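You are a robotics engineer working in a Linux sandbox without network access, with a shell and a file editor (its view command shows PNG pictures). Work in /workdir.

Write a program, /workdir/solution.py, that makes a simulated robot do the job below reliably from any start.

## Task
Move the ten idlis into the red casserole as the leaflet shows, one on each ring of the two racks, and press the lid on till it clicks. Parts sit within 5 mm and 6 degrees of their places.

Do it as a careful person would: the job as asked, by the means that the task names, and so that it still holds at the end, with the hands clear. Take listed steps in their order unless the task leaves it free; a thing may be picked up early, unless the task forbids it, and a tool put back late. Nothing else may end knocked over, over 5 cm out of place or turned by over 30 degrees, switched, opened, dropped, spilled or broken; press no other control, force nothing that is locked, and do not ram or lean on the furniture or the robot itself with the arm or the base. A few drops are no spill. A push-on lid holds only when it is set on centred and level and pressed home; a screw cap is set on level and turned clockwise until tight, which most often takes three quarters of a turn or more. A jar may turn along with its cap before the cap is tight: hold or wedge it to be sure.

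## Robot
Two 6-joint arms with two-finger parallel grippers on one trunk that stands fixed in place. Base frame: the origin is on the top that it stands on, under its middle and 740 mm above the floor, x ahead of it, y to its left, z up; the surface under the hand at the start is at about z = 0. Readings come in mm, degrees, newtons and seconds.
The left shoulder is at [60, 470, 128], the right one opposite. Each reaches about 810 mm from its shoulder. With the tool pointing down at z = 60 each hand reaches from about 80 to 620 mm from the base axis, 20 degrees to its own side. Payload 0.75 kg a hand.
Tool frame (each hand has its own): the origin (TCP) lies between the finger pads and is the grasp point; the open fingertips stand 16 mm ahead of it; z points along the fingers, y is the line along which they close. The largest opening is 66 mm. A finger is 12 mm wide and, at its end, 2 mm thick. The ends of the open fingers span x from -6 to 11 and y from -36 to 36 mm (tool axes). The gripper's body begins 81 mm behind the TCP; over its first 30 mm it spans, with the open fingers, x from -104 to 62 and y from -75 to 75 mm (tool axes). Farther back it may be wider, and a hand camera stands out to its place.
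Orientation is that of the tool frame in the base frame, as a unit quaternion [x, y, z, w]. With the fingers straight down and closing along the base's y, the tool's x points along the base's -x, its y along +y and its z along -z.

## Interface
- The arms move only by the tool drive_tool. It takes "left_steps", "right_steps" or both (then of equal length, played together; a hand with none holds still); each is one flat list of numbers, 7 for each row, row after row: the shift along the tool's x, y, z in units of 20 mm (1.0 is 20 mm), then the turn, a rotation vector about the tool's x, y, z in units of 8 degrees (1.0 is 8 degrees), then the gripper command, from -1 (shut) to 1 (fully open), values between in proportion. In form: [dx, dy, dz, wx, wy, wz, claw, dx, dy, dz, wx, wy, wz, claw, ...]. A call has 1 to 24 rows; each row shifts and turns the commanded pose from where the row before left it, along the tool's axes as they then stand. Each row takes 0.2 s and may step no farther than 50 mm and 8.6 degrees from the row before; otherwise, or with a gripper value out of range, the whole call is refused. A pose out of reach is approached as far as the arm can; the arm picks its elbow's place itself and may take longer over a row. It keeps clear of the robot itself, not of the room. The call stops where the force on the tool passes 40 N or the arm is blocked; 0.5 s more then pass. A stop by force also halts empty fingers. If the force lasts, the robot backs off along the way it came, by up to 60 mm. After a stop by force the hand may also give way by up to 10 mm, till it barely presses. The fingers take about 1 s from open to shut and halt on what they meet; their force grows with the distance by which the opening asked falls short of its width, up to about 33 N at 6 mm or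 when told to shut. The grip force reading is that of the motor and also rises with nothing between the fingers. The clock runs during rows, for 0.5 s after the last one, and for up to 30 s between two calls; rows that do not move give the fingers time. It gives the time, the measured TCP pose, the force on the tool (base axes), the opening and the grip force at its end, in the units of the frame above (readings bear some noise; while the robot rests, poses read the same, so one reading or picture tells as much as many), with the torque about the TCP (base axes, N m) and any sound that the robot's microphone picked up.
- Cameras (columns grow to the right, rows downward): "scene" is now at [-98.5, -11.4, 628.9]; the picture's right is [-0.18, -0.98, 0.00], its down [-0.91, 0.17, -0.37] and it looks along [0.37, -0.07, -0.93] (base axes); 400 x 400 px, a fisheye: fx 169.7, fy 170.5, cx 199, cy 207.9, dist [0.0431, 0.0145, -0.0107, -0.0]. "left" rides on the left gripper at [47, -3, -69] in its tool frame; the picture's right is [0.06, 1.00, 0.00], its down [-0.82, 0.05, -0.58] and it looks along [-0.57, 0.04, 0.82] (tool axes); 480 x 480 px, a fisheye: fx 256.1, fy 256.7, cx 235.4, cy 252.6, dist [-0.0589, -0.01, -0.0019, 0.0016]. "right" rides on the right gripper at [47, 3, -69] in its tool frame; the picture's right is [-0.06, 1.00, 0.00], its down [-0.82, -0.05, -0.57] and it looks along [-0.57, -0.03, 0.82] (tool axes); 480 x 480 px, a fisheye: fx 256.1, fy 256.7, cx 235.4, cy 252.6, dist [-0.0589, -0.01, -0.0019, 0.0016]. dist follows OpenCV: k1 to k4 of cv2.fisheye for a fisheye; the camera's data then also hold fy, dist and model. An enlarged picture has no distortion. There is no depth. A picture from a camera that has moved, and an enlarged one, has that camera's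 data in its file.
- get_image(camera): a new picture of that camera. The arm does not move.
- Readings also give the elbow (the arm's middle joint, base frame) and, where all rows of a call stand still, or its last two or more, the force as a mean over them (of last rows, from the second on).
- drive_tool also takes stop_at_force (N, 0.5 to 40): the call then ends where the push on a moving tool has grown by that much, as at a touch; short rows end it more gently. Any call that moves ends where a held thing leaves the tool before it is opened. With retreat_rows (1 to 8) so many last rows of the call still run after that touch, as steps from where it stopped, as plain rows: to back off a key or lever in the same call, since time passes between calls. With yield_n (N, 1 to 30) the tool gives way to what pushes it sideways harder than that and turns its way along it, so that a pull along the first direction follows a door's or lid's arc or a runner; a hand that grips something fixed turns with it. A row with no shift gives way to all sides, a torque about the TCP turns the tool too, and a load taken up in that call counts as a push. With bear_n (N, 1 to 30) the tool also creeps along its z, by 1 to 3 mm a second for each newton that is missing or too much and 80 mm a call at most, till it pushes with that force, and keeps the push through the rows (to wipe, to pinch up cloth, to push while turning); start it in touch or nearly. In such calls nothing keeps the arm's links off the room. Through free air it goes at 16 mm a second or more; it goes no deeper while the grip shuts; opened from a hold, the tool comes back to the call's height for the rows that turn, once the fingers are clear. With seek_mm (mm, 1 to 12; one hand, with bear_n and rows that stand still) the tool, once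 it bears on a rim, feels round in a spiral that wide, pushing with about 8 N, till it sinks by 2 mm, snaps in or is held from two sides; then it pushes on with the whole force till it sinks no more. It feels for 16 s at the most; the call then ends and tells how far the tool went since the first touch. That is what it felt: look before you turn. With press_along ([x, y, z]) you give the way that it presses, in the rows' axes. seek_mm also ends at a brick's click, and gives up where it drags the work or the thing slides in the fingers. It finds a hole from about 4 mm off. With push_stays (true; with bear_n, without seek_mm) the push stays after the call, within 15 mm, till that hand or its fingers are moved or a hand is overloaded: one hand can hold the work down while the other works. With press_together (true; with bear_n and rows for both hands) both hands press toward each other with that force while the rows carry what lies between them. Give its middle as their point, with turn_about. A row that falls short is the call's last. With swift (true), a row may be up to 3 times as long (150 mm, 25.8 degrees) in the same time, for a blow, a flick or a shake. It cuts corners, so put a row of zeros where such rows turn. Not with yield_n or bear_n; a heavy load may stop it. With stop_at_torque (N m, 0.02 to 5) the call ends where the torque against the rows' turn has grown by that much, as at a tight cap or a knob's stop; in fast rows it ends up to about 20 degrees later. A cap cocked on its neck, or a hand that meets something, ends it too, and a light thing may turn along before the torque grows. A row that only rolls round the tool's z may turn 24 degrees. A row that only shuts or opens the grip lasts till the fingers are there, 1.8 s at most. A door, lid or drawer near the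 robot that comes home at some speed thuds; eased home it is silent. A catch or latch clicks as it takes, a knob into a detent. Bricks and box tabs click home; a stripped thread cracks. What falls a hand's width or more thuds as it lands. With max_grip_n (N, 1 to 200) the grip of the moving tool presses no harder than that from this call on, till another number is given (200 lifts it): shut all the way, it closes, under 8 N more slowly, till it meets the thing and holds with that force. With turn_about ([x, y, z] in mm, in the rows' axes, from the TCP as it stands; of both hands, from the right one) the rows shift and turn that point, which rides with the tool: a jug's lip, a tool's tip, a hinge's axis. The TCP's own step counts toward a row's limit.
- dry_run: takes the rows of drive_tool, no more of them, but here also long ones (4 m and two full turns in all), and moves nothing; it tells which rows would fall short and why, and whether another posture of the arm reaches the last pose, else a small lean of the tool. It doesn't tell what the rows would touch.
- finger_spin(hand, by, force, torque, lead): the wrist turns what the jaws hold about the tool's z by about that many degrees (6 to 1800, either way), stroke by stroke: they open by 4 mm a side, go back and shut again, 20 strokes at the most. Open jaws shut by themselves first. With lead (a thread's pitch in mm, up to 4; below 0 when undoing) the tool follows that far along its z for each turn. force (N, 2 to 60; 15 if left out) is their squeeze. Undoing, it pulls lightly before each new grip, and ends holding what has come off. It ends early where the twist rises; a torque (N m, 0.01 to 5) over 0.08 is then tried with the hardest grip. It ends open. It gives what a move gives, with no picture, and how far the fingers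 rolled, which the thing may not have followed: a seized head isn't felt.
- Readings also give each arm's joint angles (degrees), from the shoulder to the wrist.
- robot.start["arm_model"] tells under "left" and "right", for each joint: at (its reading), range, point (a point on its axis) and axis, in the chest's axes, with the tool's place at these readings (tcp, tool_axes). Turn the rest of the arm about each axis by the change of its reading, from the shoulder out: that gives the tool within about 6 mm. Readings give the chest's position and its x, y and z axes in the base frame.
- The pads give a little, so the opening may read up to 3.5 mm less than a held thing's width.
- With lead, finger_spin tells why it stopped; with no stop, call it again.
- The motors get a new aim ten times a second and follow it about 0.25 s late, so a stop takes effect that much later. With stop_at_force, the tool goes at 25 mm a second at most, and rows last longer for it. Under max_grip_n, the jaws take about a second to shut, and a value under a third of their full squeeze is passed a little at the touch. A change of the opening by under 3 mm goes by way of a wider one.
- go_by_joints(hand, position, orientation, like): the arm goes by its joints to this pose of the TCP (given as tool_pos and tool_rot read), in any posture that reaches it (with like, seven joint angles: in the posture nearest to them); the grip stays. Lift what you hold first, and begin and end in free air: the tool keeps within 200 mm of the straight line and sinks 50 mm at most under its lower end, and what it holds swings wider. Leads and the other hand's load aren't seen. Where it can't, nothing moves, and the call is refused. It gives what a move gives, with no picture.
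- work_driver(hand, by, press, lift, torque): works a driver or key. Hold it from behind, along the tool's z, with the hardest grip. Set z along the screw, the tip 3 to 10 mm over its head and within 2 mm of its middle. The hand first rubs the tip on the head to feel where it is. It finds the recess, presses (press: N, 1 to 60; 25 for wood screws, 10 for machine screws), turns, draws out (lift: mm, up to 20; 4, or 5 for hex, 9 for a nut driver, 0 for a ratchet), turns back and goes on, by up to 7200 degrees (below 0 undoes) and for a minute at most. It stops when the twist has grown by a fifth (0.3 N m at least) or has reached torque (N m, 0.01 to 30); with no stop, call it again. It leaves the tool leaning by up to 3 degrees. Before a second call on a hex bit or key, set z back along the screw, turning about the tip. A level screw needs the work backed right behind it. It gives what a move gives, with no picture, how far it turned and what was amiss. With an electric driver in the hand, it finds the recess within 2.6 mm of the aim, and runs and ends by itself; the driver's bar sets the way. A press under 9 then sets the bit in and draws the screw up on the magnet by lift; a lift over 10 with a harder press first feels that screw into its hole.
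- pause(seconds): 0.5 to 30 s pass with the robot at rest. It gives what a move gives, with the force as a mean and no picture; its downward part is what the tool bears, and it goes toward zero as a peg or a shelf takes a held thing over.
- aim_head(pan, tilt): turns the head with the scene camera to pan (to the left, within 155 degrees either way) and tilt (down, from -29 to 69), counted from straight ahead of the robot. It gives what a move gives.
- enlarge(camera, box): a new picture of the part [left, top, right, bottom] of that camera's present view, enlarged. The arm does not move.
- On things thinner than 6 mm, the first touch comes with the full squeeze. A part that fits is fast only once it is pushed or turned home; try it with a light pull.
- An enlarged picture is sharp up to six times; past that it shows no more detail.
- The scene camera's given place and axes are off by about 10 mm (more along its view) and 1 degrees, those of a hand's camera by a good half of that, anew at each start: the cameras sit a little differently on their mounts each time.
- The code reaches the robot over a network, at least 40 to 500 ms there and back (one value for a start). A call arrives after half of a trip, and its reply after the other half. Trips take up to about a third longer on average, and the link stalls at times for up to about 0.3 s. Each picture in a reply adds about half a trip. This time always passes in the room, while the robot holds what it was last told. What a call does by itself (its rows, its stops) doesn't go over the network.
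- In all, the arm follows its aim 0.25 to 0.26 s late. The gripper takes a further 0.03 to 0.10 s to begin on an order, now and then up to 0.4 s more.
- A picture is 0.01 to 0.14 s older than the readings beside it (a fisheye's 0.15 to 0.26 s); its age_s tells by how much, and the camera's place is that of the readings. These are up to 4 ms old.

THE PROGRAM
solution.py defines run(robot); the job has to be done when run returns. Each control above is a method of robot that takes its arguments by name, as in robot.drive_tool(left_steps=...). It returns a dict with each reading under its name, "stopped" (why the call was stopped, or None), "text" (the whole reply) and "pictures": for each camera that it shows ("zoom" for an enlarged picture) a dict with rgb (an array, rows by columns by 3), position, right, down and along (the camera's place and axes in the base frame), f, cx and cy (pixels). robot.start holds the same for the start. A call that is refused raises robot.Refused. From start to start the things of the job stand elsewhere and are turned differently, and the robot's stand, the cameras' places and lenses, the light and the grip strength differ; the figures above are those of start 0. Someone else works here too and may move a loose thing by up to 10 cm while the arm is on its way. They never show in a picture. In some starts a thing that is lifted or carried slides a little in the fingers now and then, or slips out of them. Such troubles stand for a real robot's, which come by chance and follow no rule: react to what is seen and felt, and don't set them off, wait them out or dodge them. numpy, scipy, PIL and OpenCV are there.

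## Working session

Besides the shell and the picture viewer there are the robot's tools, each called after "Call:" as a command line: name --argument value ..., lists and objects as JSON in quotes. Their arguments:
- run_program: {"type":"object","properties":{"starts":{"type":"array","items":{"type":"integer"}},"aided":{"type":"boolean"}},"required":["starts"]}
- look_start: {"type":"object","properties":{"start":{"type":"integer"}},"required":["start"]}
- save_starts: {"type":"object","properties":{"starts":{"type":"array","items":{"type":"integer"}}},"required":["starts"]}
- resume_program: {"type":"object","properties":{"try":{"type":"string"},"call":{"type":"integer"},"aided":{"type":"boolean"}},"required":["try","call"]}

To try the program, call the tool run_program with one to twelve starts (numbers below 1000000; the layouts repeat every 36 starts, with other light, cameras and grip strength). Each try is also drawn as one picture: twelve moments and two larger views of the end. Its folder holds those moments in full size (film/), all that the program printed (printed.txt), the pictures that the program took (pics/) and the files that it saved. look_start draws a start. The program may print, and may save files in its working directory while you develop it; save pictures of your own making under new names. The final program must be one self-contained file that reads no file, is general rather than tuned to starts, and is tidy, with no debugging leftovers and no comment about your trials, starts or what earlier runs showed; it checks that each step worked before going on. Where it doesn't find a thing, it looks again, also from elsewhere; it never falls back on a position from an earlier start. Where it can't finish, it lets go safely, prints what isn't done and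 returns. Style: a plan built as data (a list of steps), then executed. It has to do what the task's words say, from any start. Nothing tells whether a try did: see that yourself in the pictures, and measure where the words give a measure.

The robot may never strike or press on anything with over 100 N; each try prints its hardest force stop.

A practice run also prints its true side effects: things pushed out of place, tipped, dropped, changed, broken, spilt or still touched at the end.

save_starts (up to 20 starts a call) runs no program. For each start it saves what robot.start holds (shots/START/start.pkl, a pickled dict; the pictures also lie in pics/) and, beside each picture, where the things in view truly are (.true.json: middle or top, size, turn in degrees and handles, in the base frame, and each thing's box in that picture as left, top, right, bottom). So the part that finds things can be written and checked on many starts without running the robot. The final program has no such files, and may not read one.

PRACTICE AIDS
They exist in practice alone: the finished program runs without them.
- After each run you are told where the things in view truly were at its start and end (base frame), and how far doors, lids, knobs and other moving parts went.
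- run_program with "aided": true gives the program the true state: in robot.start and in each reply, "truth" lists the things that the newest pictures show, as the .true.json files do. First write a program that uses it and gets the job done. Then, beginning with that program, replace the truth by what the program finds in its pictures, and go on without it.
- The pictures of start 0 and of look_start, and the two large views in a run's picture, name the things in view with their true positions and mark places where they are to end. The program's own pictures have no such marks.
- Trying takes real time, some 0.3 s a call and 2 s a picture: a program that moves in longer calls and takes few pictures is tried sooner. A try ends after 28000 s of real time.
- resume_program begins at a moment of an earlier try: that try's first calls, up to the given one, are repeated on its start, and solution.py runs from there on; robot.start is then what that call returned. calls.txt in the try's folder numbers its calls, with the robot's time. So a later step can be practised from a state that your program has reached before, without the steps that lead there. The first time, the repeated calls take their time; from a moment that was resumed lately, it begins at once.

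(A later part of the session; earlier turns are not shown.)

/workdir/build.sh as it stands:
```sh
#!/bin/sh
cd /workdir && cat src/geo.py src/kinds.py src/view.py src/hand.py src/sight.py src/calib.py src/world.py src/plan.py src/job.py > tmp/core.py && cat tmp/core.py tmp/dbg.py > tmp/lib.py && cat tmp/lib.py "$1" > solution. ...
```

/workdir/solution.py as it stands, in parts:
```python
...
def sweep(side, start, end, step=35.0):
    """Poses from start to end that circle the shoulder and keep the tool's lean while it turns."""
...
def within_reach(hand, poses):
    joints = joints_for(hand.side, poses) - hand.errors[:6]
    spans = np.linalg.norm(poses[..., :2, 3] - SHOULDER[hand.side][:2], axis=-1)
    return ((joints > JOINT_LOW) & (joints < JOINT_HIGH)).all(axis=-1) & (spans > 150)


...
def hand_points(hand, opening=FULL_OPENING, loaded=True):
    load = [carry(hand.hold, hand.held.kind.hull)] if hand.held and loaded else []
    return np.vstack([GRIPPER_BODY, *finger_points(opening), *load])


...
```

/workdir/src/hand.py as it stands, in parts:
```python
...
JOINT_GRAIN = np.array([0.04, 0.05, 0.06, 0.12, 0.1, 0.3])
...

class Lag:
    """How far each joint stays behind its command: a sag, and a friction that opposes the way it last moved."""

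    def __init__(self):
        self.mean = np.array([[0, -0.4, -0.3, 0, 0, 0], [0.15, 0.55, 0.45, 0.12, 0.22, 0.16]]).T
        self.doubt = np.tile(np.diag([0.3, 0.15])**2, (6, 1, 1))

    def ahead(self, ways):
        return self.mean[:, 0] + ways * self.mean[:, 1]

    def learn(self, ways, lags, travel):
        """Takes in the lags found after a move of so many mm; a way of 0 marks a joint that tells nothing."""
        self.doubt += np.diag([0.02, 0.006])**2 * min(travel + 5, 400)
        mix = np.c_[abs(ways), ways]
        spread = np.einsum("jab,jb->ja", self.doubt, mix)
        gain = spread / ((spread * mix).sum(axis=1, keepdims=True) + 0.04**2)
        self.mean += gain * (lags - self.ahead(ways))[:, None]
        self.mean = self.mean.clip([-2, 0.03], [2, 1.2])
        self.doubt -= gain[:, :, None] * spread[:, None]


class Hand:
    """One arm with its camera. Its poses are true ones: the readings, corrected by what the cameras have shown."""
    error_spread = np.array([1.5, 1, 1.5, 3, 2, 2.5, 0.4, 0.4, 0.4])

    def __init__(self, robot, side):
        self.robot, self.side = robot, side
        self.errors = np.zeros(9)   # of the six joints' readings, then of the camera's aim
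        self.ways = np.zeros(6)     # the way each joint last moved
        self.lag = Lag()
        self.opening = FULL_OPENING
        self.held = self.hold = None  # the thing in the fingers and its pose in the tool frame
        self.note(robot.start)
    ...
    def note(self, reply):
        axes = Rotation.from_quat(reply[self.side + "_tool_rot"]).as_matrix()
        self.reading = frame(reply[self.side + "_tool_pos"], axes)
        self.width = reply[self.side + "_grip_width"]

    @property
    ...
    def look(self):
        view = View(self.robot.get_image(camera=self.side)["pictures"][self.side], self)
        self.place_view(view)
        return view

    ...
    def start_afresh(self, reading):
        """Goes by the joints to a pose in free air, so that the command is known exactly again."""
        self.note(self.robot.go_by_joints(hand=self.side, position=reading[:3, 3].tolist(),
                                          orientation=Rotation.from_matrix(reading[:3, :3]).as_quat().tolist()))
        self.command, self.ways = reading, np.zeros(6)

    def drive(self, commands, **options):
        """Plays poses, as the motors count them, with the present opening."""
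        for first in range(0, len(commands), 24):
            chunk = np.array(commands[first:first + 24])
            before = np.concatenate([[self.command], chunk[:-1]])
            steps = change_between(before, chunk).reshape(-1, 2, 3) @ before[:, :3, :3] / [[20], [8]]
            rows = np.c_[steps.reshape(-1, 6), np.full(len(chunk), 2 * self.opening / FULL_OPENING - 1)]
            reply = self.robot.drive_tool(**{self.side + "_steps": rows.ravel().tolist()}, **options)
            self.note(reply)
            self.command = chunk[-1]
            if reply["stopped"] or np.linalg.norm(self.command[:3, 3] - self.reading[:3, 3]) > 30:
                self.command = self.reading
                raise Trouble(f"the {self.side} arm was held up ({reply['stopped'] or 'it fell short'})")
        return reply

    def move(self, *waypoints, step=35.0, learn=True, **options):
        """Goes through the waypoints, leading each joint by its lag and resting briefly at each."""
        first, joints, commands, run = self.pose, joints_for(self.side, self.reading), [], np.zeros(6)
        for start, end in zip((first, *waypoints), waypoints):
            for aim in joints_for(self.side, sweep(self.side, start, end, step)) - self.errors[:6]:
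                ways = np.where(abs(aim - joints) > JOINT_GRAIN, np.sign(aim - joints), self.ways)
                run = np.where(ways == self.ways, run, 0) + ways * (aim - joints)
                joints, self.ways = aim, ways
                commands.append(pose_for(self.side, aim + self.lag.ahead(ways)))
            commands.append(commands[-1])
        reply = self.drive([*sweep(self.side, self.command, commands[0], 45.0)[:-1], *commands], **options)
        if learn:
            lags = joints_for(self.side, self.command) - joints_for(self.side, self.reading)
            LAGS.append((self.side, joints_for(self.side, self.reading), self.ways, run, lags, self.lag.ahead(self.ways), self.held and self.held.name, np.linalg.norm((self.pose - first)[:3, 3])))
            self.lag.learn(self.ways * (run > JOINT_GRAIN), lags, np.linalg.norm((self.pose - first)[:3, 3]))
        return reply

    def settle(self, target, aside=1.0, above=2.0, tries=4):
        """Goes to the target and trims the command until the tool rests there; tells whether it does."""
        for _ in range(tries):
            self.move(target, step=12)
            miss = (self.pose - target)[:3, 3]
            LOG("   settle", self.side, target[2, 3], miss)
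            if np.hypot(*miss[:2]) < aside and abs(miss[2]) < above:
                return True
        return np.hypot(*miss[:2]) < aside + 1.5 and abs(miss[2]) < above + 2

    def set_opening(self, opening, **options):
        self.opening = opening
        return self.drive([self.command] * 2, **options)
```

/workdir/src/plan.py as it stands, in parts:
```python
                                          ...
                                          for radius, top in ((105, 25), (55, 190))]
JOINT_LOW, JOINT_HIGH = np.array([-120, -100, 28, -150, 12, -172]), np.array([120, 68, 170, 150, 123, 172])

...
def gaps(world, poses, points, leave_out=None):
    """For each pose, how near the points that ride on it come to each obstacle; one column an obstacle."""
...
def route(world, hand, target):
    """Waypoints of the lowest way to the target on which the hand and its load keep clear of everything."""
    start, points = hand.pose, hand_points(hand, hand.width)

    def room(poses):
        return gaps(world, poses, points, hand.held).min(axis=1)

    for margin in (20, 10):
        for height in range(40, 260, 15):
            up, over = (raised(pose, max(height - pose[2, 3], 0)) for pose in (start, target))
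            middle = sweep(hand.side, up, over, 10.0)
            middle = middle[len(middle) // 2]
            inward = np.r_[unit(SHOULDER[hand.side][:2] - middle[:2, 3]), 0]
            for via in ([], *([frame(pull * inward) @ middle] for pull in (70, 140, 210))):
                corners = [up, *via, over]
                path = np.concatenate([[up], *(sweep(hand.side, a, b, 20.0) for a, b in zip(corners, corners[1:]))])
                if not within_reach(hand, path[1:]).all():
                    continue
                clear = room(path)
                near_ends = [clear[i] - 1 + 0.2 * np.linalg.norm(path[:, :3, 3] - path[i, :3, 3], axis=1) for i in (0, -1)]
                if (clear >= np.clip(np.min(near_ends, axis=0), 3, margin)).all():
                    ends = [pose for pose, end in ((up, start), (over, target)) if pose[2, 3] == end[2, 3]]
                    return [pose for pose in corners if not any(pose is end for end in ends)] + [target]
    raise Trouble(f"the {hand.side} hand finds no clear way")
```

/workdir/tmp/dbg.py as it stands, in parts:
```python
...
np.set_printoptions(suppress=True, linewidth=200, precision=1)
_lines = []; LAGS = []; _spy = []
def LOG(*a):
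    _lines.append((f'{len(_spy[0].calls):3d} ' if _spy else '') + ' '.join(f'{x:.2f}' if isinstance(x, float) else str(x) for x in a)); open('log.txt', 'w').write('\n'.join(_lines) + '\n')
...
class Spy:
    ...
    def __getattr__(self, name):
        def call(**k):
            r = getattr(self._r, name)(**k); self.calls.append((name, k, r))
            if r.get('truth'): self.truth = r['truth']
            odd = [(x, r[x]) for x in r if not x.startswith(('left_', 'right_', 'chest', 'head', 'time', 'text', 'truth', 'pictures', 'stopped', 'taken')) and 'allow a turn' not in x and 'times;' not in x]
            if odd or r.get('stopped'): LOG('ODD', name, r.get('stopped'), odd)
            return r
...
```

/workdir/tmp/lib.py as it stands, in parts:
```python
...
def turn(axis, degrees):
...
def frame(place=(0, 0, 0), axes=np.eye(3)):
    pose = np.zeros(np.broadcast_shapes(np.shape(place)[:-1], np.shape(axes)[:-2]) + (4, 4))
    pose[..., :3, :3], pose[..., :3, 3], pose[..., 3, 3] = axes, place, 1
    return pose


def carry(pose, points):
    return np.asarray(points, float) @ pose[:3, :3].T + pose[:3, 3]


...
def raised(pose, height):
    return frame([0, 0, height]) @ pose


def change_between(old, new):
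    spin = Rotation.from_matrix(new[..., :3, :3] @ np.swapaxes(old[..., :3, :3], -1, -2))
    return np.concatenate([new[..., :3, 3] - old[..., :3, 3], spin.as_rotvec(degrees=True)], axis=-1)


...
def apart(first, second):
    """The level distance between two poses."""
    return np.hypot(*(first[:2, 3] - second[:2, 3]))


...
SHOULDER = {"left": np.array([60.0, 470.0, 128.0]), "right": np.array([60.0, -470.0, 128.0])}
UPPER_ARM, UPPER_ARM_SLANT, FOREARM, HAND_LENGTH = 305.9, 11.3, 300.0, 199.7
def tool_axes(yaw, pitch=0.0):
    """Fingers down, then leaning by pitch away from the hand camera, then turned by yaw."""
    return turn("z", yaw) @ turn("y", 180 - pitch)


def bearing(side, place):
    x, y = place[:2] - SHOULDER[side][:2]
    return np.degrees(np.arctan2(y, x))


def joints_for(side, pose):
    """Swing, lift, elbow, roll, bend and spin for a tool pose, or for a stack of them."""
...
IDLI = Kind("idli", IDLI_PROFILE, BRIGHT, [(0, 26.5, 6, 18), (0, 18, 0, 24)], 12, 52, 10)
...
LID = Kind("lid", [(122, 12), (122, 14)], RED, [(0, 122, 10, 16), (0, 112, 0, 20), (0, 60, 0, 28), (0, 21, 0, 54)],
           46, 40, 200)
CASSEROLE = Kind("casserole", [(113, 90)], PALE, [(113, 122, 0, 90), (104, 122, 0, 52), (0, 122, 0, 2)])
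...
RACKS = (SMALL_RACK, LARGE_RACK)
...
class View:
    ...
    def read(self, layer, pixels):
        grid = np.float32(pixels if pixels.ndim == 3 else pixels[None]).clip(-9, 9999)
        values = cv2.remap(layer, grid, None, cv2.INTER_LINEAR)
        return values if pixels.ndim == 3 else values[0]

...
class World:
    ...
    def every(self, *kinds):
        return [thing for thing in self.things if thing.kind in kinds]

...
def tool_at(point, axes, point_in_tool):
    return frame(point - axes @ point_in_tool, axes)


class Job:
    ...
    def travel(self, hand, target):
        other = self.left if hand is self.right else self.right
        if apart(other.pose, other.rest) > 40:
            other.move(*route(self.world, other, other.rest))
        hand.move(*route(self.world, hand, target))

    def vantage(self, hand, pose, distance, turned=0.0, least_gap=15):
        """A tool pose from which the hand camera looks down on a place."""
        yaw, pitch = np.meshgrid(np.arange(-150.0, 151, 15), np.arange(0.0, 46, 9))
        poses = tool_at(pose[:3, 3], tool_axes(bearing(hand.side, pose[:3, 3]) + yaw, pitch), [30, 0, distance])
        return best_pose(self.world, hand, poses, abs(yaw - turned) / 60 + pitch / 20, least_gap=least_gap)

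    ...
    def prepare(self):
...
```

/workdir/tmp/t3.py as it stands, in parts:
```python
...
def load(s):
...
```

View /workdir/tmp/a.png

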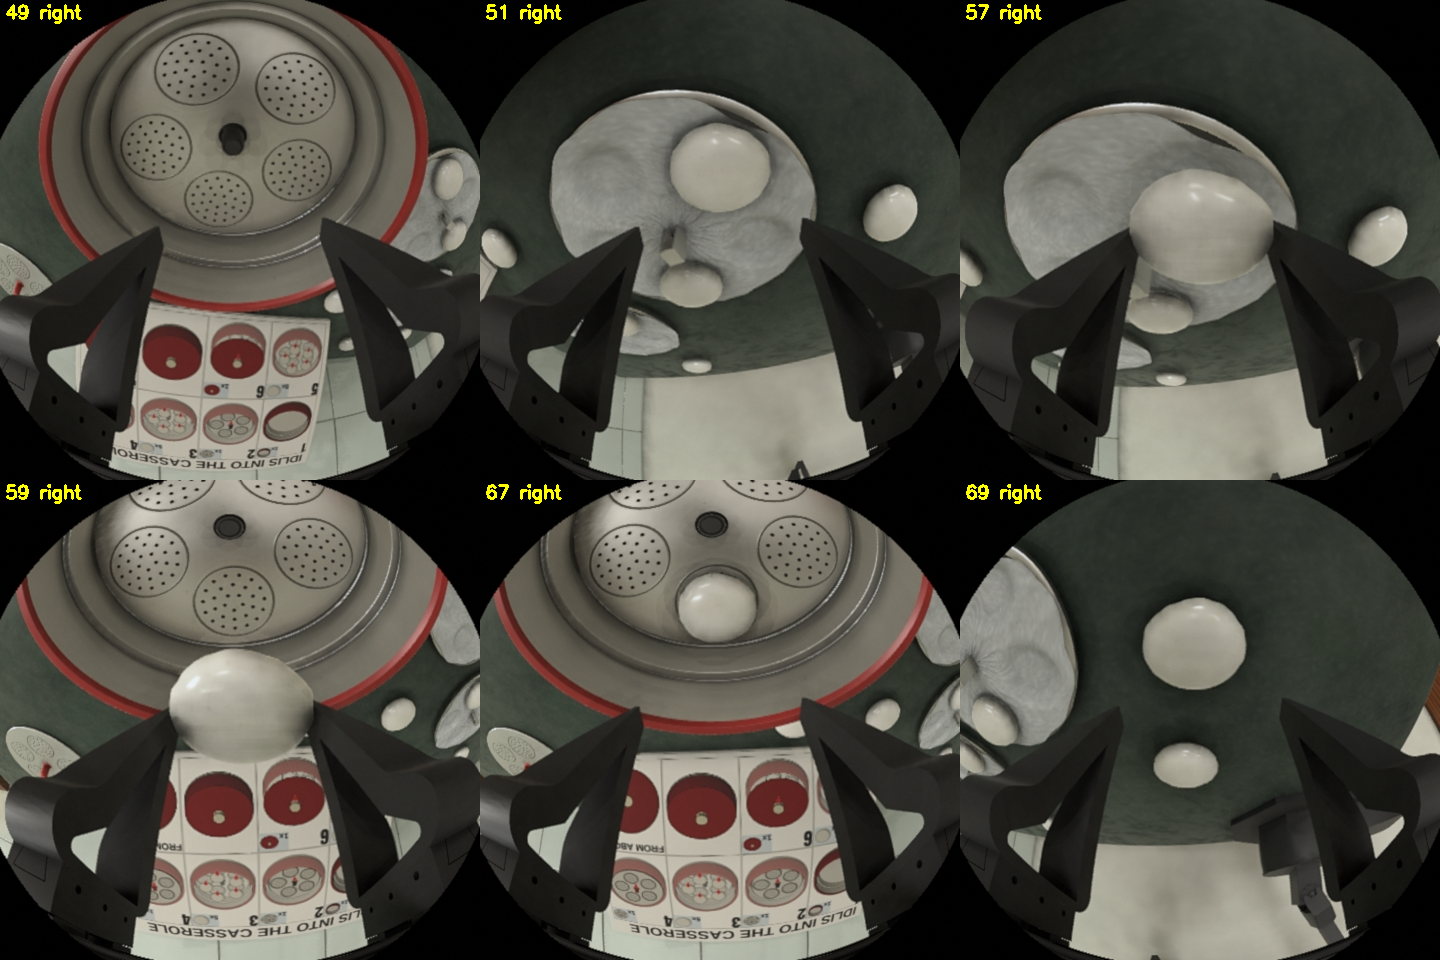

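```bash
cd /workdir && python - <<'EOF'
p='src/hand.py'; s=open(p).read()
a=s.index("class Lag"); b=s.index("class Hand")
s=s[:a]+'''class Lag:
    """How far each joint stays behind its command: a sag, and a friction that opposes the way it last moved."""

    def __init__(self):
        self.mean = np.zeros((6, 3))  # beyond the usual: sag, friction, and what holds only near the last place
        self.doubt = np.tile(np.diag([0.15, 0.08, 0.2])**2, (6, 1, 1))
        self.joints = np.zeros(6)

    def mix(self, joints, ways):
        return np.c_[np.ones(6), ways, np.exp(-abs(joints - self.joints) / 3)]

    def ahead(self, joints, ways):
        reach = UPPER_ARM * np.sin(np.radians(joints[1] + UPPER_ARM_SLANT)) + FOREARM * np.sin(np.radians(joints[1:3].sum()))
        sag = np.array([0, -0.15 - 0.0018 * reach, -0.6, 0, 0, 0])
        friction = np.array([0.12, 0.05 + 0.0016 * reach, 0.45, 0.1, 0.2, 0.16])
        return sag + ways * friction + (self.mix(joints, ways) * self.mean).sum(axis=1)

    def learn(self, joints, ways, lags, told):
        """Takes in the lags found after a move, for the joints that it tells of."""
        miss, fade = lags - self.ahead(joints, ways), self.mix(joints, np.ones(6))
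        self.joints, self.mean = joints, self.mean * fade
        self.doubt *= fade[:, :, None] * fade[:, None]
        self.doubt[:, 2, 2] += 0.2**2 * (1 - fade[:, 2]**2)
        self.doubt += np.diag([0.01, 0.02, 0.05])**2
        mix = self.mix(joints, ways) * told[:, None]
        spread = np.einsum("jab,jb->ja", self.doubt, mix)
        gain = spread / ((spread * mix).sum(axis=1, keepdims=True) + 0.03**2)
        self.mean += gain * miss.clip(-1, 1)[:, None]
        self.doubt -= gain[:, :, None] * spread[:, None]


'''+s[b:]
s=s.replace("aim + self.lag.ahead(ways)","aim + self.lag.ahead(aim, ways)")
a=s.index("        if learn:"); b=s.index("    def settle")
s=s[:a]+'''        if learn:
            joints = joints_for(self.side, self.reading)
            lags = joints_for(self.side, self.command) - joints
            LAGS.append((self.side, joints, self.ways, run, lags, self.lag.ahead(joints, self.ways), self.held and self.held.name, np.linalg.norm((self.pose - first)[:3, 3])))
            self.lag.learn(joints, self.ways, lags, run > JOINT_GRAIN)
        return reply

'''+s[b:]
s=s.replace("self.reading[:3, 3]) > 30:","self.reading[:3, 3]) > 50:")
open(p,'w').write(s)
p='src/plan.py'; s=open(p).read()
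s=s.replace("[-120, -100, 28,","[-120, -100, 38,")
open(p,'w').write(s)
p='tmp/dbg.py'; s=open(p).read()
s=s.replace("r = getattr(self._r, name)(**k); self.calls.append((name, k, r))","t0 = time.time(); r = getattr(self._r, name)(**k); self.calls.append((name, k, r)); WALL.append((name, t0, time.time()))")
s=s.replace("LAGS = [];","LAGS = []; WALL = []; NOTES = [];")
s+='''
def DUMP(robot):
    pickle.dump(LAGS, open('lags.pkl', 'wb')); pickle.dump((WALL, NOTES), open('wall.pkl', 'wb')); pickle.dump((robot.start, robot.calls), open('calls.pkl', 'wb'))
'''
open(p,'w').write(s)
EOF
cat > tmp/main2.py <<'EOF'
def probe(job, hand, xy, z0, tag, opening=0):
    hand.opening = opening
    axes = tool_axes(bearing(hand.side, np.array(xy)), 0)
    pose = tool_at(np.r_[xy, z0], axes, [4, 0, 16])
    if apart(hand.pose, pose) > 45: job.travel(hand, raised(pose, 45))
    else: hand.move(raised(hand.pose, 10), raised(pose, 20))
    hand.move(raised(pose, 9), step=10)
    try:
        hand.move(raised(pose, -14), step=1.5, learn=False, stop_at_force=6); r = 'none'
    except Trouble as e: r = str(e)[-40:]
    rep = job.robot.calls[-1][2]
    LOG('probe', tag, hand.side, carry(hand.pose, [4, 0, 16]), rep[hand.side + '_contact_force'], r)
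    NOTES.append((tag, hand.side, len(job.robot.calls)))
    hand.move(raised(hand.pose, 12))

def run(robot):
    robot = Spy(robot); job = Job(robot); w = job.world
    try:
        job.prepare()
        for h in w.hands.values(): LOG(h.errors, change_between(h.given_mount, h.mount)[:3])
        rng = np.random.default_rng(1)
        for hand in (job.right, job.left):
            things = [t for t in w.every(IDLI, *RACKS, CASSEROLE, LID) if job.vantage(hand, t.pose, 90 + 100 * (t.kind in (CASSEROLE, LID)), 0, 20) is not None]
            if hand is job.right: things += w.every(*RACKS)
            for t in things[:10] + things[10:][-2:]:
                d = {IDLI: (50, 110), CASSEROLE: (130, 200), LID: (90, 150)}.get(t.kind, (55, 110))
                pose = job.vantage(hand, t.pose, rng.uniform(*d), rng.uniform(-70, 70), 12)
                if pose is not None:
                    job.travel(hand, pose); hand.look()
            x, y = np.mgrid[130:600:10, -700:600:10].reshape(2, -1)
            spots = frame(np.c_[x, y, np.zeros_like(x)])
            room = gaps(w, spots, np.zeros((1, 3)) + [0, 0, 1])[:, 1:].min(axis=1)
            D = np.linalg.norm(spots[:, :2, 3] - SHOULDER[hand.side][:2], axis=1)
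            for want in (260, 400, 530):
                i = (np.minimum(room, 70) - abs(D - want) / 2 - 1000 * (room < 50) - 1000 * (abs(y) > 560)).argmax()
                if room[i] > 50: probe(job, hand, spots[i, :2, 3], 0, 'table')
            if hand is job.left:
                plates = [np.array(t['centre'][:2]) for t in robot.start['truth'] if 'plate' in t['name']]
                p = min(plates, key=lambda c: np.linalg.norm(c - SHOULDER['left'][:2]))
                idl = [np.array(t['centre'][:2]) for t in robot.start['truth'] if 'idli' in t['name']]
                a = max(range(0, 360, 72), key=lambda a: min(np.linalg.norm(p + 60 * turn('z', a)[:2, 0] - i) for i in idl))
                R = turn('z', a)[:2, :2]
                for u, v in ((60, 0), (78, 0), (88, 0), (30, 0), (50, 30), (70, 33)):
                    probe(job, hand, p + R @ [u, v], 8, f'plate {u} {v}')
            hand.set_opening(66)
    except Exception:
        import traceback; print(traceback.format_exc()[-900:])
    DUMP(robot)
EOF
./build.sh tmp/main2.py && python -c "import solution"
```

```text
(no output)
```

Call:
run_program --starts '[0,1,2,3]' --aided true

```text
start 0: the program ran to its end; ended at 113 s after 53 calls; force stops 0; side effects: none; picture: runs/014_start0/film.png
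truly, at the start (base frame, mm): red casserole middle [307.0, -172.0, 45.0], turned -87.0 degrees; small rack middle [321.0, -433.0, 16.0], turned -96.0 degrees; small idli middle [664.0, 161.0, 12.0], turned 39.0 degrees; small idli middle [334.0, 162.0, 17.0], turned -23.0 degrees; small idli middle [155.0, 151.0, 12.0], turned -45.0 degrees; small idli middle [266.0, 69.0, 17.0], turned 111.0 degrees; small idli middle [185.0, 260.0, 12.0], turned -139.0 degrees; large rack middle [601.0, -535.0, 16.0], turned -152.0 degrees; small idli middle [504.0, 33.0, 12.0], turned 48.0 degrees; small idli middle [644.0, 328.0, 12.0], turned 89.0 degrees; small idli middle [461.0, 414.0, 12.0], turned 58.0 degrees; small idli middle [456.0, 199.0, 17.0], turned 86.0 degrees; small idli middle [506.0, -90.0, 12.0], turned 90.0 degrees; red lid middle [254.0, -700.0, 27.0], turned 95.0 degrees; muslin-lined steamer plate middle [315.0, 105.0, 17.0], turned -90.0 degrees; muslin-lined steamer plate middle [505.0, 235.0, 17.0], turned -90.0 degrees
truly, at the end (base frame, mm): red casserole middle [243.0, -147.0, 45.0], turned -87.0 degrees; small rack middle [321.0, -433.0, 16.0], turned -96.0 degrees; small idli middle [664.0, 161.0, 12.0], turned 39.0 degrees; small idli middle [334.0, 162.0, 17.0], turned -23.0 degrees; small idli middle [155.0, 151.0, 12.0], turned -45.0 degrees; small idli middle [266.0, 69.0, 17.0], turned 111.0 degrees; small idli middle [185.0, 260.0, 12.0], turned -139.0 degrees; large rack middle [601.0, -535.0, 16.0], turned -152.0 degrees; small idli middle [504.0, 33.0, 12.0], turned 48.0 degrees; small idli middle [644.0, 328.0, 12.0], turned 89.0 degrees; small idli middle [461.0, 414.0, 12.0], turned 58.0 degrees; small idli middle [456.0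, 199.0, 17.0], turned 86.0 degrees; small idli middle [506.0, -90.0, 12.0], turned 90.0 degrees; red lid middle [254.0, -700.0, 27.0], turned 95.0 degrees; leaflet middle [667.0, -157.0, 133.0], turned -91.0 degrees; muslin-lined steamer plate middle [505.0, 235.0, 17.0], turned -90.0 degrees
Traceback (most recent call last):
  File "solution.py", line 1178, in run
    if room[i] > 50: probe(job, hand, spots[i, :2, 3], 0, 'table')
                     ~~~~~^^^^^^^^^^^^^^^^^^^^^^^^^^^^^^^^^^^^^^^^
  File "solution.py", line 1147, in probe
    if apart(hand.pose, pose) > 45: job.travel(hand, raised(pose, 45))
                                    ~~~~~~~~~~^^^^^^^^^^^^^^^^^^^^^^^^
  File "solution.py", line 932, in travel
    hand.move(*route(self.world, hand, target))
               ~~~~~^^^^^^^^^^^^^^^^^^^^^^^^^^
  File "solution.py", line 907, in route
    raise Trouble(f"the {hand.side} hand finds no clear way")
<run_path>.Trouble: the right hand finds no clear way

start 1: the program ran to its end; ended at 155 s after 58 calls; force stops 0; side effects: none; picture: runs/014_start1/film.png
truly, at the start (base frame, mm): red casserole middle [399.0, -145.0, 45.0], turned -86.0 degrees; small rack middle [291.0, -401.0, 16.0], turned -86.0 degrees; small idli middle [376.0, 105.0, 17.0], turned -90.0 degrees; small idli middle [529.0, 384.0, 12.0], turned -98.0 degrees; small idli middle [144.0, 11.0, 12.0], turned -156.0 degrees; small idli middle [161.0, 219.0, 12.0], turned 171.0 degrees; small idli middle [334.0, 47.0, 17.0], turned 178.0 degrees; large rack middle [551.0, -527.0, 16.0], turned -93.0 degrees; small idli middle [647.0, 302.0, 12.0], turned 106.0 degrees; small idli middle [406.0, 383.0, 12.0], turned 86.0 degrees; small idli middle [281.0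, 310.0, 12.0], turned 122.0 degrees; small idli middle [498.0, 47.0, 12.0], turned 155.0 degrees; small idli middle [699.0, 134.0, 12.0], turned -178.0 degrees; red lid middle [281.0, -677.0, 27.0], turned -103.0 degrees; muslin-lined steamer plate middle [315.0, 105.0, 17.0], turned -90.0 degrees; muslin-lined steamer plate middle [505.0, 235.0, 17.0], turned -90.0 degrees
truly, at the end (base frame, mm): red casserole middle [399.0, -145.0, 45.0], turned -86.0 degrees; small rack middle [291.0, -401.0, 16.0], turned -86.0 degrees; small idli middle [376.0, 105.0, 17.0], turned -90.0 degrees; small idli middle [529.0, 384.0, 12.0], turned -98.0 degrees; small idli middle [144.0, 11.0, 12.0], turned -156.0 degrees; small idli middle [161.0, 219.0, 12.0], turned 171.0 degrees; small idli middle [334.0, 47.0, 17.0], turned 178.0 degrees; large rack middle [551.0, -527.0, 16.0], turned -93.0 degrees; small idli middle [647.0, 302.0, 12.0], turned 106.0 degrees; small idli middle [406.0, 383.0, 12.0], turned 86.0 degrees; small idli middle [281.0, 310.0, 12.0], turned 122.0 degrees; small idli middle [498.0, 47.0, 12.0], turned 155.0 degrees; small idli middle [699.0, 134.0, 12.0], turned -178.0 degrees; red lid middle [281.0, -677.0, 27.0], turned -103.0 degrees; muslin-lined steamer plate middle [315.0, 105.0, 17.0], turned -90.0 degrees; muslin-lined steamer plate middle [505.0, 235.0, 17.0], turned -90.0 degrees
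Traceback (most recent call last):
  File "solution.py", line 1178, in run
    if room[i] > 50: probe(job, hand, spots[i, :2, 3], 0, 'table')
                     ~~~~~^^^^^^^^^^^^^^^^^^^^^^^^^^^^^^^^^^^^^^^^
  File "solution.py", line 1147, in probe
    if apart(hand.pose, pose) > 45: job.travel(hand, raised(pose, 45))
                                    ~~~~~~~~~~^^^^^^^^^^^^^^^^^^^^^^^^
  File "solution.py", line 932, in travel
    hand.move(*route(self.world, hand, target))
               ~~~~~^^^^^^^^^^^^^^^^^^^^^^^^^^
  File "solution.py", line 907, in route
    raise Trouble(f"the {hand.side} hand finds no clear way")
<run_path>.Trouble: the right hand finds no clear way

start 2: the program ran to its end; ended at 139 s after 62 calls; force stops 0; side effects: none; picture: runs/014_start2/film.png
truly, at the start (base frame, mm): red casserole middle [350.0, -150.0, 45.0], turned -90.0 degrees; small rack middle [260.0, -413.0, 16.0], turned 165.0 degrees; small idli middle [103.0, -18.0, 12.0], turned -95.0 degrees; small idli middle [157.0, 245.0, 12.0], turned -57.0 degrees; small idli middle [266.0, 141.0, 17.0], turned 44.0 degrees; small idli middle [189.0, 31.0, 12.0], turned 129.0 degrees; small idli middle [465.0, 29.0, 12.0], turned 151.0 degrees; large rack middle [575.0, -594.0, 16.0], turned -132.0 degrees; small idli middle [669.0, 286.0, 12.0], turned -153.0 degrees; small idli middle [445.0, 387.0, 12.0], turned 74.0 degrees; small idli middle [245.0, 250.0, 12.0], turned 87.0 degrees; small idli middle [653.0, 194.0, 12.0], turned -1.0 degrees; small idli middle [524.0, 177.0, 17.0], turned 153.0 degrees; red lid middle [239.0, -695.0, 27.0], turned -3.0 degrees; muslin-lined steamer plate middle [315.0, 105.0, 17.0], turned -90.0 degrees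; muslin-lined steamer plate middle [505.0, 235.0, 17.0], turned -90.0 degrees
truly, at the end (base frame, mm): red casserole middle [350.0, -150.0, 45.0], turned -90.0 degrees; small rack middle [260.0, -413.0, 16.0], turned 165.0 degrees; small idli middle [103.0, -18.0, 12.0], turned -95.0 degrees; small idli middle [157.0, 245.0, 12.0], turned -57.0 degrees; small idli middle [266.0, 141.0, 17.0], turned 44.0 degrees; small idli middle [189.0, 31.0, 12.0], turned 129.0 degrees; small idli middle [465.0, 29.0, 12.0], turned 151.0 degrees; large rack middle [575.0, -594.0, 16.0], turned -132.0 degrees; small idli middle [669.0, 286.0, 12.0], turned -153.0 degrees; small idli middle [445.0, 387.0, 12.0], turned 74.0 degrees; small idli middle [245.0, 250.0, 12.0], turned 87.0 degrees; small idli middle [653.0, 194.0, 12.0], turned -1.0 degrees; small idli middle [524.0, 177.0, 17.0], turned 153.0 degrees; red lid middle [239.0, -695.0, 27.0], turned -3.0 degrees; leaflet middle [630.0, -122.0, 133.0], turned -94.0 degrees; muslin-lined steamer plate middle [505.0, 235.0, 17.0], turned -90.0 degrees
Traceback (most recent call last):
  File "solution.py", line 1178, in run
    if room[i] > 50: probe(job, hand, spots[i, :2, 3], 0, 'table')
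                     ~~~~~^^^^^^^^^^^^^^^^^^^^^^^^^^^^^^^^^^^^^^^^
  File "solution.py", line 1147, in probe
    if apart(hand.pose, pose) > 45: job.travel(hand, raised(pose, 45))
                                    ~~~~~~~~~~^^^^^^^^^^^^^^^^^^^^^^^^
  File "solution.py", line 932, in travel
    hand.move(*route(self.world, hand, target))
               ~~~~~^^^^^^^^^^^^^^^^^^^^^^^^^^
  File "solution.py", line 907, in route
    raise Trouble(f"the {hand.side} hand finds no clear way")
<run_path>.Trouble: the right hand finds no clear way

start 3: the program ran to its end; ended at 99 s after 43 calls; force stops 0; side effects: none; picture: runs/014_start3/film.png
truly, at the start (base frame, mm): red casserole middle [317.0, -154.0, 45.0], turned -88.0 degrees; small rack middle [249.0, -410.0, 16.0], turned -98.0 degrees; small idli middle [427.0, 22.0, 12.0], turned -179.0 degrees; small idli middle [503.0, -105.0, 12.0], turned -55.0 degrees; small idli middle [110.0, 181.0, 12.0], turned -10.0 degrees; small idli middle [143.0, -72.0, 12.0], turned -91.0 degrees; small idli middle [334.0, 47.0, 17.0], turned 178.0 degrees; large rack middle [562.0, -500.0, 16.0], turned -92.0 degrees; small idli middle [621.0, 145.0, 12.0], turned -130.0 degrees; small idli middle [624.0, 338.0, 12.0], turned 137.0 degrees; small idli middle [281.0, 259.0, 12.0], turned 44.0 degrees; small idli middle [353.0, 379.0, 12.0], turned 43.0 degrees; small idli middle [505.0, 71.0, 12.0], turned 6.0 degrees; red lid middle [316.0, -692.0, 27.0], turned -87.0 degrees; muslin-lined steamer plate middle [315.0, 105.0, 17.0], turned -90.0 degrees; muslin-lined steamer plate middle [505.0, 235.0, 17.0], turned -90.0 degrees
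truly, at the end (base frame, mm): red casserole middle [317.0, -154.0, 45.0], turned -88.0 degrees; small rack middle [249.0, -410.0, 16.0], turned -98.0 degrees; small idli middle [427.0, 22.0, 12.0], turned -179.0 degrees; small idli middle [503.0, -105.0, 12.0], turned -55.0 degrees; small idli middle [110.0, 181.0, 12.0], turned -10.0 degrees; small idli middle [143.0, -72.0, 12.0], turned -91.0 degrees; small idli middle [334.0, 47.0, 17.0], turned 178.0 degrees; large rack middle [562.0, -500.0, 16.0], turned -92.0 degrees; small idli middle [621.0, 145.0, 12.0], turned -130.0 degrees; small idli middle [624.0, 338.0, 12.0], turned 137.0 degrees; small idli middle [281.0, 259.0, 12.0], turned 44.0 degrees; small idli middle [353.0, 379.0, 12.0], turned 43.0 degrees; small idli middle [505.0, 71.0, 12.0], turned 6.0 degrees; red lid middle [316.0, -692.0, 27.0], turned -87.0 degrees; muslin-lined steamer plate middle [315.0, 105.0, 17.0], turned -90.0 degrees; muslin-lined steamer plate middle [505.0, 235.0, 17.0], turned -90.0 degrees
Traceback (most recent call last):
  File "solution.py", line 1171, in run
    job.travel(hand, pose); hand.look()
    ~~~~~~~~~~^^^^^^^^^^^^
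  File "solution.py", line 932, in travel
    hand.move(*route(self.world, hand, target))
               ~~~~~^^^^^^^^^^^^^^^^^^^^^^^^^^
  File "solution.py", line 907, in route
    raise Trouble(f"the {hand.side} hand finds no clear way")
<run_path>.Trouble: the right hand finds no clear way
```

```bash
cd /workdir; for s in 0 1 2 3; do cat runs/014_start$s/log.txt; done; python - <<'EOF'
import pickle, numpy as np, time
for s in range(4):
    W,N=pickle.load(open(f'/workdir/runs/014_start{s}/wall.pkl','rb'))
    st,c=pickle.load(open(f'/workdir/runs/014_start{s}/calls.pkl','rb'))
    d={}
    for n,a,b in W: d.setdefault(n,[]).append(b-a)
    print(s,time.strftime('%H:%M:%S',time.gmtime(W[0][1])),round(W[-1][2]-W[0][1]),{k:(len(v),round(sum(v))) for k,v in d.items()},'compute',round(sum(W[i+1][1]-W[i][2] for i in range(len(W)-1))))
    last=None
    for i,(n,k,r) in enumerate(c,1):
        for t in r.get('truth') or []:
            if 'cass' in t['name'] and t['centre']!=last: last=t['centre']; print('  ',i,n,last,r.get('right_tool_pos'), c[i-2][2].get('right_tool_pos'))
EOF
```

```text
 28 [ 0.8  0.1 -0.1 -3.6 -0.9  0.5  0.2 -0.1 -0. ] [  5.4   0.9 -10.3]
 28 [ 0.2  0.1  0.  -0.9 -0.3 -1.  -0.3 -0.  -0. ] [ 8.  -2.  -2.7]
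 28 [-0.3  0.  -0.   1.3  0.3  2.4 -0.2 -0.8  0.1] [1.5 3.4 0.7]
 28 [ 1.7 -0.2  0.3 -3.8 -2.  -2.5 -0.5 -0.  -0.1] [ 4.1 -1.5 -2.8]
 53 ODD drive_tool stopped in row 10 (right hand): the force on the tool changed by as much as was asked; the commanded pose now lies on the row's line, as far along as the tool got []
 53 probe table right [ 161.3 -229.8    0.7] [1.5, 0.3, 1.3] ow's line, as far along as the tool got)
 57 ODD drive_tool stopped in row 10 (right hand): the force on the tool changed by as much as was asked; the commanded pose now lies on the row's line, as far along as the tool got []
 57 probe table right [ 208.8 -100.5    2.3] [-0.9, -2.1, -0.3] ow's line, as far along as the tool got)
 28 [ 0.6  0.5 -0.8 -1.9  0.7 -1.4 -0.6 -0.3 -0.1] [ 10.3   4.6 -10. ]
 28 [ 1.1  0.1 -0.1 -2.9 -0.3  3.6 -0.7  0.1 -0.1] [-9.2  4.6 14. ]
 57 ODD drive_tool stopped in row 9 (right hand): the force on the tool changed by as much as was asked; the commanded pose now lies on the row's line, as far along as the tool got []
 57 probe table right [ 159.7 -230.     1.1] [0.3, 0.2, 2.0] ow's line, as far along as the tool got)
 61 ODD drive_tool stopped in row 12 (right hand): the force on the tool changed by as much as was asked; the commanded pose now lies on the row's line, as far along as the tool got []
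 61 probe table right [ 458.1 -450.3    0.1] [-3.7, 0.7, 0.3] ow's line, as far along as the tool got)
 28 [-1.1  0.4 -0.3  2.2 -1.8  0.3 -0.4  0.  -0. ] [-5.1  4.1 -2. ]
 28 [-1.4 -0.2 -0.1  3.3 -0.5 -1.7  0.2  0.3 -0.1] [ 5.2  3.4 -2. ]
0 00:15:43 173 {'go_by_joints': (2, 3), 'aim_head': (1, 1), 'enlarge': (4, 5), 'drive_tool': (24, 76), 'get_image': (22, 40)} compute 47
   1 go_by_joints [307.0, -172.0, 45.0] [334.9, -109.9, 234.7] None
   10 drive_tool [272.0, -158.0, 45.0] [300.2, -469.5, 235.2] None
   11 get_image [251.0, -150.0, 45.0] None [300.2, -469.5, 235.2]
   12 drive_tool [243.0, -147.0, 45.0] [300.1, -469.5, 235.2] None
1 00:15:43 197 {'go_by_joints': (2, 3), 'aim_head': (1, 1), 'enlarge': (4, 7), 'drive_tool': (31, 99), 'get_image': (20, 41)} compute 45
   1 go_by_joints [399.0, -145.0, 45.0] [341.2, -87.4, 233.6] [207.5, -100.1, 31.8]
2 00:15:42 188 {'go_by_joints': (2, 3), 'aim_head': (1, 1), 'enlarge': (4, 6), 'drive_tool': (33, 98), 'get_image': (22, 38)} compute 42
   1 go_by_joints [350.0, -150.0, 45.0] [352.0, -39.9, 223.4] [465.0, -446.6, 31.0]
3 00:15:45 147 {'go_by_joints': (2, 3), 'aim_head': (1, 1), 'enlarge': (4, 7), 'drive_tool': (19, 61), 'get_image': (17, 33)} compute 42
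   1 go_by_joints [317.0, -154.0, 45.0] [316.3, -157.3, 284.0] None
```

```bash
cd /workdir/tmp && cat > replay.py <<'EOF'
import sys, pickle, importlib.util, os
class Refused(Exception): pass
class End(BaseException): pass
class Replay:
    Refused = Refused
    def __init__(self, run):
        self.start, self.todo = pickle.load(open(f'/workdir/runs/{run}/calls.pkl', 'rb')); self.i = 0
    def __getattr__(self, name):
        def call(**k):
            if self.i >= len(self.todo): raise End()
            n, _, r = self.todo[self.i]; self.i += 1
            if n != name: raise End(f'diverged at {self.i}: {name} for {n}')
            return r
        return call
def load(path):
    spec = importlib.util.spec_from_file_location('sol', path); m = importlib.util.module_from_spec(spec); sys.modules['sol'] = m; spec.loader.exec_module(m); return m
EOF
cat > t4.py <<'EOF'
from replay import *
os.makedirs('rp',exist_ok=True); os.chdir('rp')
S=load('/workdir/solution.py'); np=S.np
r0=S.route
def route(world,hand,target):
    try: return r0(world,hand,target)
    except S.Trouble:
        print('start',hand.pose[:3,3],S.joints_for(hand.side,hand.pose)-hand.errors[:6],'target',target[:3,3],S.joints_for(hand.side,target)-hand.errors[:6])
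        pts=S.hand_points(hand,hand.width)
        for height in range(40,260,45):
            up, over = (S.raised(pose, max(height - pose[2, 3], 0)) for pose in (hand.pose, target))
            path=S.sweep(hand.side,up,over,20.); print(height,S.within_reach(hand,path).astype(int),S.gaps(world,path,pts).min(axis=1).min())
        os._exit(0)
S.route=route; S.DUMP=lambda r:0
S.run(Replay(sys.argv[1]))
EOF
python -u t4.py 014_start3 & python -u t4.py 014_start1; wait
```

```text
start [209.  -95.1  31.8] [ 66.6  18.6 104.2   3.8  59.2   2. ] target [130.5 114.   61. ] [81.4 60.7 22.2  3.8 99.1  2.5]
40 [1 1 1 1 1 1 1 1 1 1 1 0] 14.292969703674316
85 [1 1 1 1 1 1 1 1 1 1 0 0] 41.026527404785156
130 [1 1 1 1 1 1 1 1 1 0 0 0] 41.026527404785156
175 [1 1 1 1 1 1 1 1 0 0 0 0] 41.026527404785156
start [113.7 175.4  71.1] [86.7 47.5 50.  -3.3 56.8  1.5] target [139.4 -40.9  58. ] [ 81.   21.6  94.   -3.3  65.3 -26.3]
220 [1 1 1 1 1 1 1 0 0 0 0 0] 41.026527404785156
40 [1 1 1 1 1 1 1 1 1 1 1 1] 7.509281158447266
85 [1 1 1 1 1 1 1 1 1 1 1 1] 7.509281158447266
130 [1 1 1 1 1 1 1 1 1 1 1 1] 7.509281158447266
175 [0 1 1 1 1 1 1 1 1 1 1 1] 7.509281158447266
220 [0 0 0 1 1 1 1 1 1 1 1 1] 7.509281158447266
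```

```bash
cd /workdir && python - <<'EOF'
p='src/plan.py'; s=open(p).read()
s=s.replace("for margin in (20, 10):","for margin in (20, 10, 4):")
s=s.replace('''            for via in ([], *([frame(pull * inward) @ middle] for pull in (70, 140, 210))):
''','''            detours = [70 * inward, 140 * inward, 210 * inward, [50, 0, 0], [100, 0, 0]]
            for via in ([], *([frame(detour) @ middle] for detour in detours)):
''')
open(p,'w').write(s)
p='tmp/main2.py'; s=open(p).read()
s=s.replace("for want in (260, 400, 530):","for want in (260, 400, 510):").replace("- 1000 * (abs(y) > 560)","- 1000 * (abs(y) > 560) - 1000 * (D > 530)")
s=s.replace("    hand.move(raised(hand.pose, 12))\n","    hand.move(raised(hand.pose, 25), learn=False); hand.start_afresh(hand.reading)\n")
s=s.replace("else: hand.move(raised(hand.pose, 10), raised(pose, 20))","else: hand.move(raised(pose, 30))")
s=s.replace("r = str(e)[-40:]","r = ''")
s=s.replace("job.travel(hand, pose); hand.look()","try: job.travel(hand, pose); hand.look()\n                    except Trouble as e: LOG(e)")
open(p,'w').write(s)
p='src/hand.py'; s=open(p).read()
s=s.replace('''        self.note(self.robot.go_by_joints(hand=self.side, position=reading[:3, 3].tolist(),
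''','''        self.note(self.robot.go_by_joints(hand=self.side, position=reading[:3, 3].tolist(), like=self.posture,
''')
s=s.replace('''        self.width = reply[self.side + "_grip_width"]
''','''        self.width, self.posture = reply[self.side + "_grip_width"], list(reply[self.side + "_joint angles"])
''')
open(p,'w').write(s)
EOF
./build.sh tmp/main2.py && python -c "import solution"
```

```text
(no output)
```

Call:
run_program --starts '[1,4,5]' --aided true

```text
start 1: the program ran to its end; ended at 316 s after 135 calls; force stops 0; side effects: none; picture: runs/015_start1/film.png
truly, at the start (base frame, mm): red casserole middle [399.0, -145.0, 45.0], turned -86.0 degrees; small rack middle [291.0, -401.0, 16.0], turned -86.0 degrees; small idli middle [376.0, 105.0, 17.0], turned -90.0 degrees; small idli middle [529.0, 384.0, 12.0], turned -98.0 degrees; small idli middle [144.0, 11.0, 12.0], turned -156.0 degrees; small idli middle [161.0, 219.0, 12.0], turned 171.0 degrees; small idli middle [334.0, 47.0, 17.0], turned 178.0 degrees; large rack middle [551.0, -527.0, 16.0], turned -93.0 degrees; small idli middle [647.0, 302.0, 12.0], turned 106.0 degrees; small idli middle [406.0, 383.0, 12.0], turned 86.0 degrees; small idli middle [281.0, 310.0, 12.0], turned 122.0 degrees; small idli middle [498.0, 47.0, 12.0], turned 155.0 degrees; small idli middle [699.0, 134.0, 12.0], turned -178.0 degrees; red lid middle [281.0, -677.0, 27.0], turned -103.0 degrees; muslin-lined steamer plate middle [315.0, 105.0, 17.0], turned -90.0 degrees; muslin-lined steamer plate middle [505.0, 235.0, 17.0], turned -90.0 degrees
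truly, at the end (base frame, mm): red casserole middle [399.0, -145.0, 45.0], turned -86.0 degrees; small rack middle [291.0, -401.0, 16.0], turned -86.0 degrees; small idli middle [375.0, 105.0, 17.0], turned -90.0 degrees; small idli middle [529.0, 384.0, 12.0], turned -98.0 degrees; small idli middle [144.0, 11.0, 12.0], turned -156.0 degrees; small idli middle [161.0, 219.0, 12.0], turned 171.0 degrees; small idli middle [333.0, 48.0, 17.0], turned 178.0 degrees; large rack middle [551.0, -527.0, 16.0], turned -93.0 degrees; small idli middle [647.0, 302.0, 12.0], turned 106.0 degrees; small idli middle [406.0, 383.0, 12.0], turned 86.0 degrees; small idli middle [281.0, 310.0, 12.0], turned 122.0 degrees; small idli middle [498.0, 47.0, 12.0], turned 155.0 degrees; small idli middle [699.0, 134.0, 12.0], turned -178.0 degrees; red lid middle [281.0, -677.0, 27.0], turned -103.0 degrees; muslin-lined steamer plate middle [314.0, 106.0, 17.0], turned -90.0 degrees; muslin-lined steamer plate middle [505.0, 235.0, 17.0], turned -90.0 degrees

start 4: the program ran to its end; ended at 275 s after 132 calls; force stops 0; side effects: none; picture: runs/015_start4/film.png
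truly, at the start (base frame, mm): red casserole middle [327.0, -87.0, 45.0], turned -88.0 degrees; small rack middle [314.0, -337.0, 16.0], turned -1.0 degrees; small idli middle [496.0, -32.0, 12.0], turned -174.0 degrees; small idli middle [334.0, 212.0, 17.0], turned -23.0 degrees; small idli middle [166.0, 179.0, 12.0], turned -98.0 degrees; small idli middle [297.0, 318.0, 12.0], turned 96.0 degrees; small idli middle [334.0, 97.0, 17.0], turned 178.0 degrees; large rack middle [622.0, -540.0, 16.0], turned -90.0 degrees; small idli middle [674.0, 393.0, 12.0], turned -82.0 degrees; small idli middle [550.0, 134.0, 12.0], turned -57.0 degrees; small idli middle [406.0, 423.0, 12.0], turned -69.0 degrees; small idli middle [456.0, 249.0, 17.0], turned 86.0 degrees; small idli middle [615.0, 237.0, 14.0], turned -140.0 degrees; red lid middle [346.0, -598.0, 27.0], turned -179.0 degrees; muslin-lined steamer plate middle [315.0, 155.0, 17.0], turned -90.0 degrees; leaflet middle [648.0, -149.0, 133.0], turned -89.0 degrees
truly, at the end (base frame, mm): red casserole middle [327.0, -87.0, 45.0], turned -88.0 degrees; small rack middle [314.0, -337.0, 16.0], turned -1.0 degrees; small idli middle [496.0, -32.0, 12.0], turned -174.0 degrees; small idli middle [334.0, 213.0, 17.0], turned -23.0 degrees; small idli middle [166.0, 179.0, 12.0], turned -98.0 degrees; small idli middle [297.0, 318.0, 12.0], turned 96.0 degrees; small idli middle [334.0, 98.0, 17.0], turned 178.0 degrees; large rack middle [622.0, -540.0, 16.0], turned -90.0 degrees; small idli middle [674.0, 393.0, 12.0], turned -82.0 degrees; small idli middle [550.0, 134.0, 12.0], turned -57.0 degrees; small idli middle [456.0, 249.0, 17.0], turned 86.0 degrees; small idli middle [615.0, 237.0, 14.0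], turned -140.0 degrees; red lid middle [346.0, -598.0, 27.0], turned -179.0 degrees; muslin-lined steamer plate middle [315.0, 155.0, 17.0], turned -90.0 degrees; muslin-lined steamer plate middle [505.0, 285.0, 17.0], turned -90.0 degrees; leaflet middle [648.0, -149.0, 133.0], turned -89.0 degrees

start 5: the program ran to its end; ended at 252 s after 139 calls; force stops 0; side effects: none; picture: runs/015_start5/film.png
truly, at the start (base frame, mm): red casserole middle [365.0, -154.0, 45.0], turned -92.0 degrees; small rack middle [335.0, -406.0, 16.0], turned -89.0 degrees; small idli middle [291.0, 265.0, 12.0], turned -42.0 degrees; small idli middle [334.0, 162.0, 17.0], turned -23.0 degrees; small idli middle [266.0, 141.0, 17.0], turned 44.0 degrees; small idli middle [134.0, 68.0, 12.0], turned 59.0 degrees; small idli middle [334.0, 47.0, 17.0], turned 178.0 degrees; large rack middle [593.0, -534.0, 16.0], turned 74.0 degrees; small idli middle [463.0, 20.0, 12.0], turned -172.0 degrees; small idli middle [660.0, 145.0, 12.0], turned -158.0 degrees; small idli middle [375.0, 361.0, 12.0], turned -178.0 degrees; small idli middle [697.0, 240.0, 12.0], turned 33.0 degrees; small idli middle [501.0, 107.0, 12.0], turned 83.0 degrees; red lid middle [261.0, -676.0, 27.0], turned -76.0 degrees; muslin-lined steamer plate middle [315.0, 105.0, 17.0], turned -90.0 degrees; muslin-lined steamer plate middle [505.0, 235.0, 17.0], turned -90.0 degrees
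truly, at the end (base frame, mm): red casserole middle [365.0, -154.0, 45.0], turned -92.0 degrees; small rack middle [335.0, -406.0, 16.0], turned -89.0 degrees; small idli middle [291.0, 265.0, 12.0], turned -42.0 degrees; small idli middle [334.0, 163.0, 17.0], turned -23.0 degrees; small idli middle [266.0, 141.0, 17.0], turned 44.0 degrees; small idli middle [134.0, 68.0, 12.0], turned 59.0 degrees; small idli middle [334.0, 48.0, 17.0], turned 178.0 degrees; large rack middle [593.0, -534.0, 16.0], turned 74.0 degrees; small idli middle [463.0, 20.0, 12.0], turned -172.0 degrees; small idli middle [660.0, 145.0, 12.0], turned -158.0 degrees; small idli middle [375.0, 361.0, 12.0], turned -178.0 degrees; small idli middle [697.0, 240.0, 12.0], turned 33.0 degrees; small idli middle [501.0, 107.0, 12.0], turned 83.0 degrees; red lid middle [261.0, -676.0, 27.0], turned -76.0 degrees; muslin-lined steamer plate middle [315.0, 105.0, 17.0], turned -90.0 degrees; muslin-lined steamer plate middle [505.0, 235.0, 17.0], turned -90.0 degrees
```

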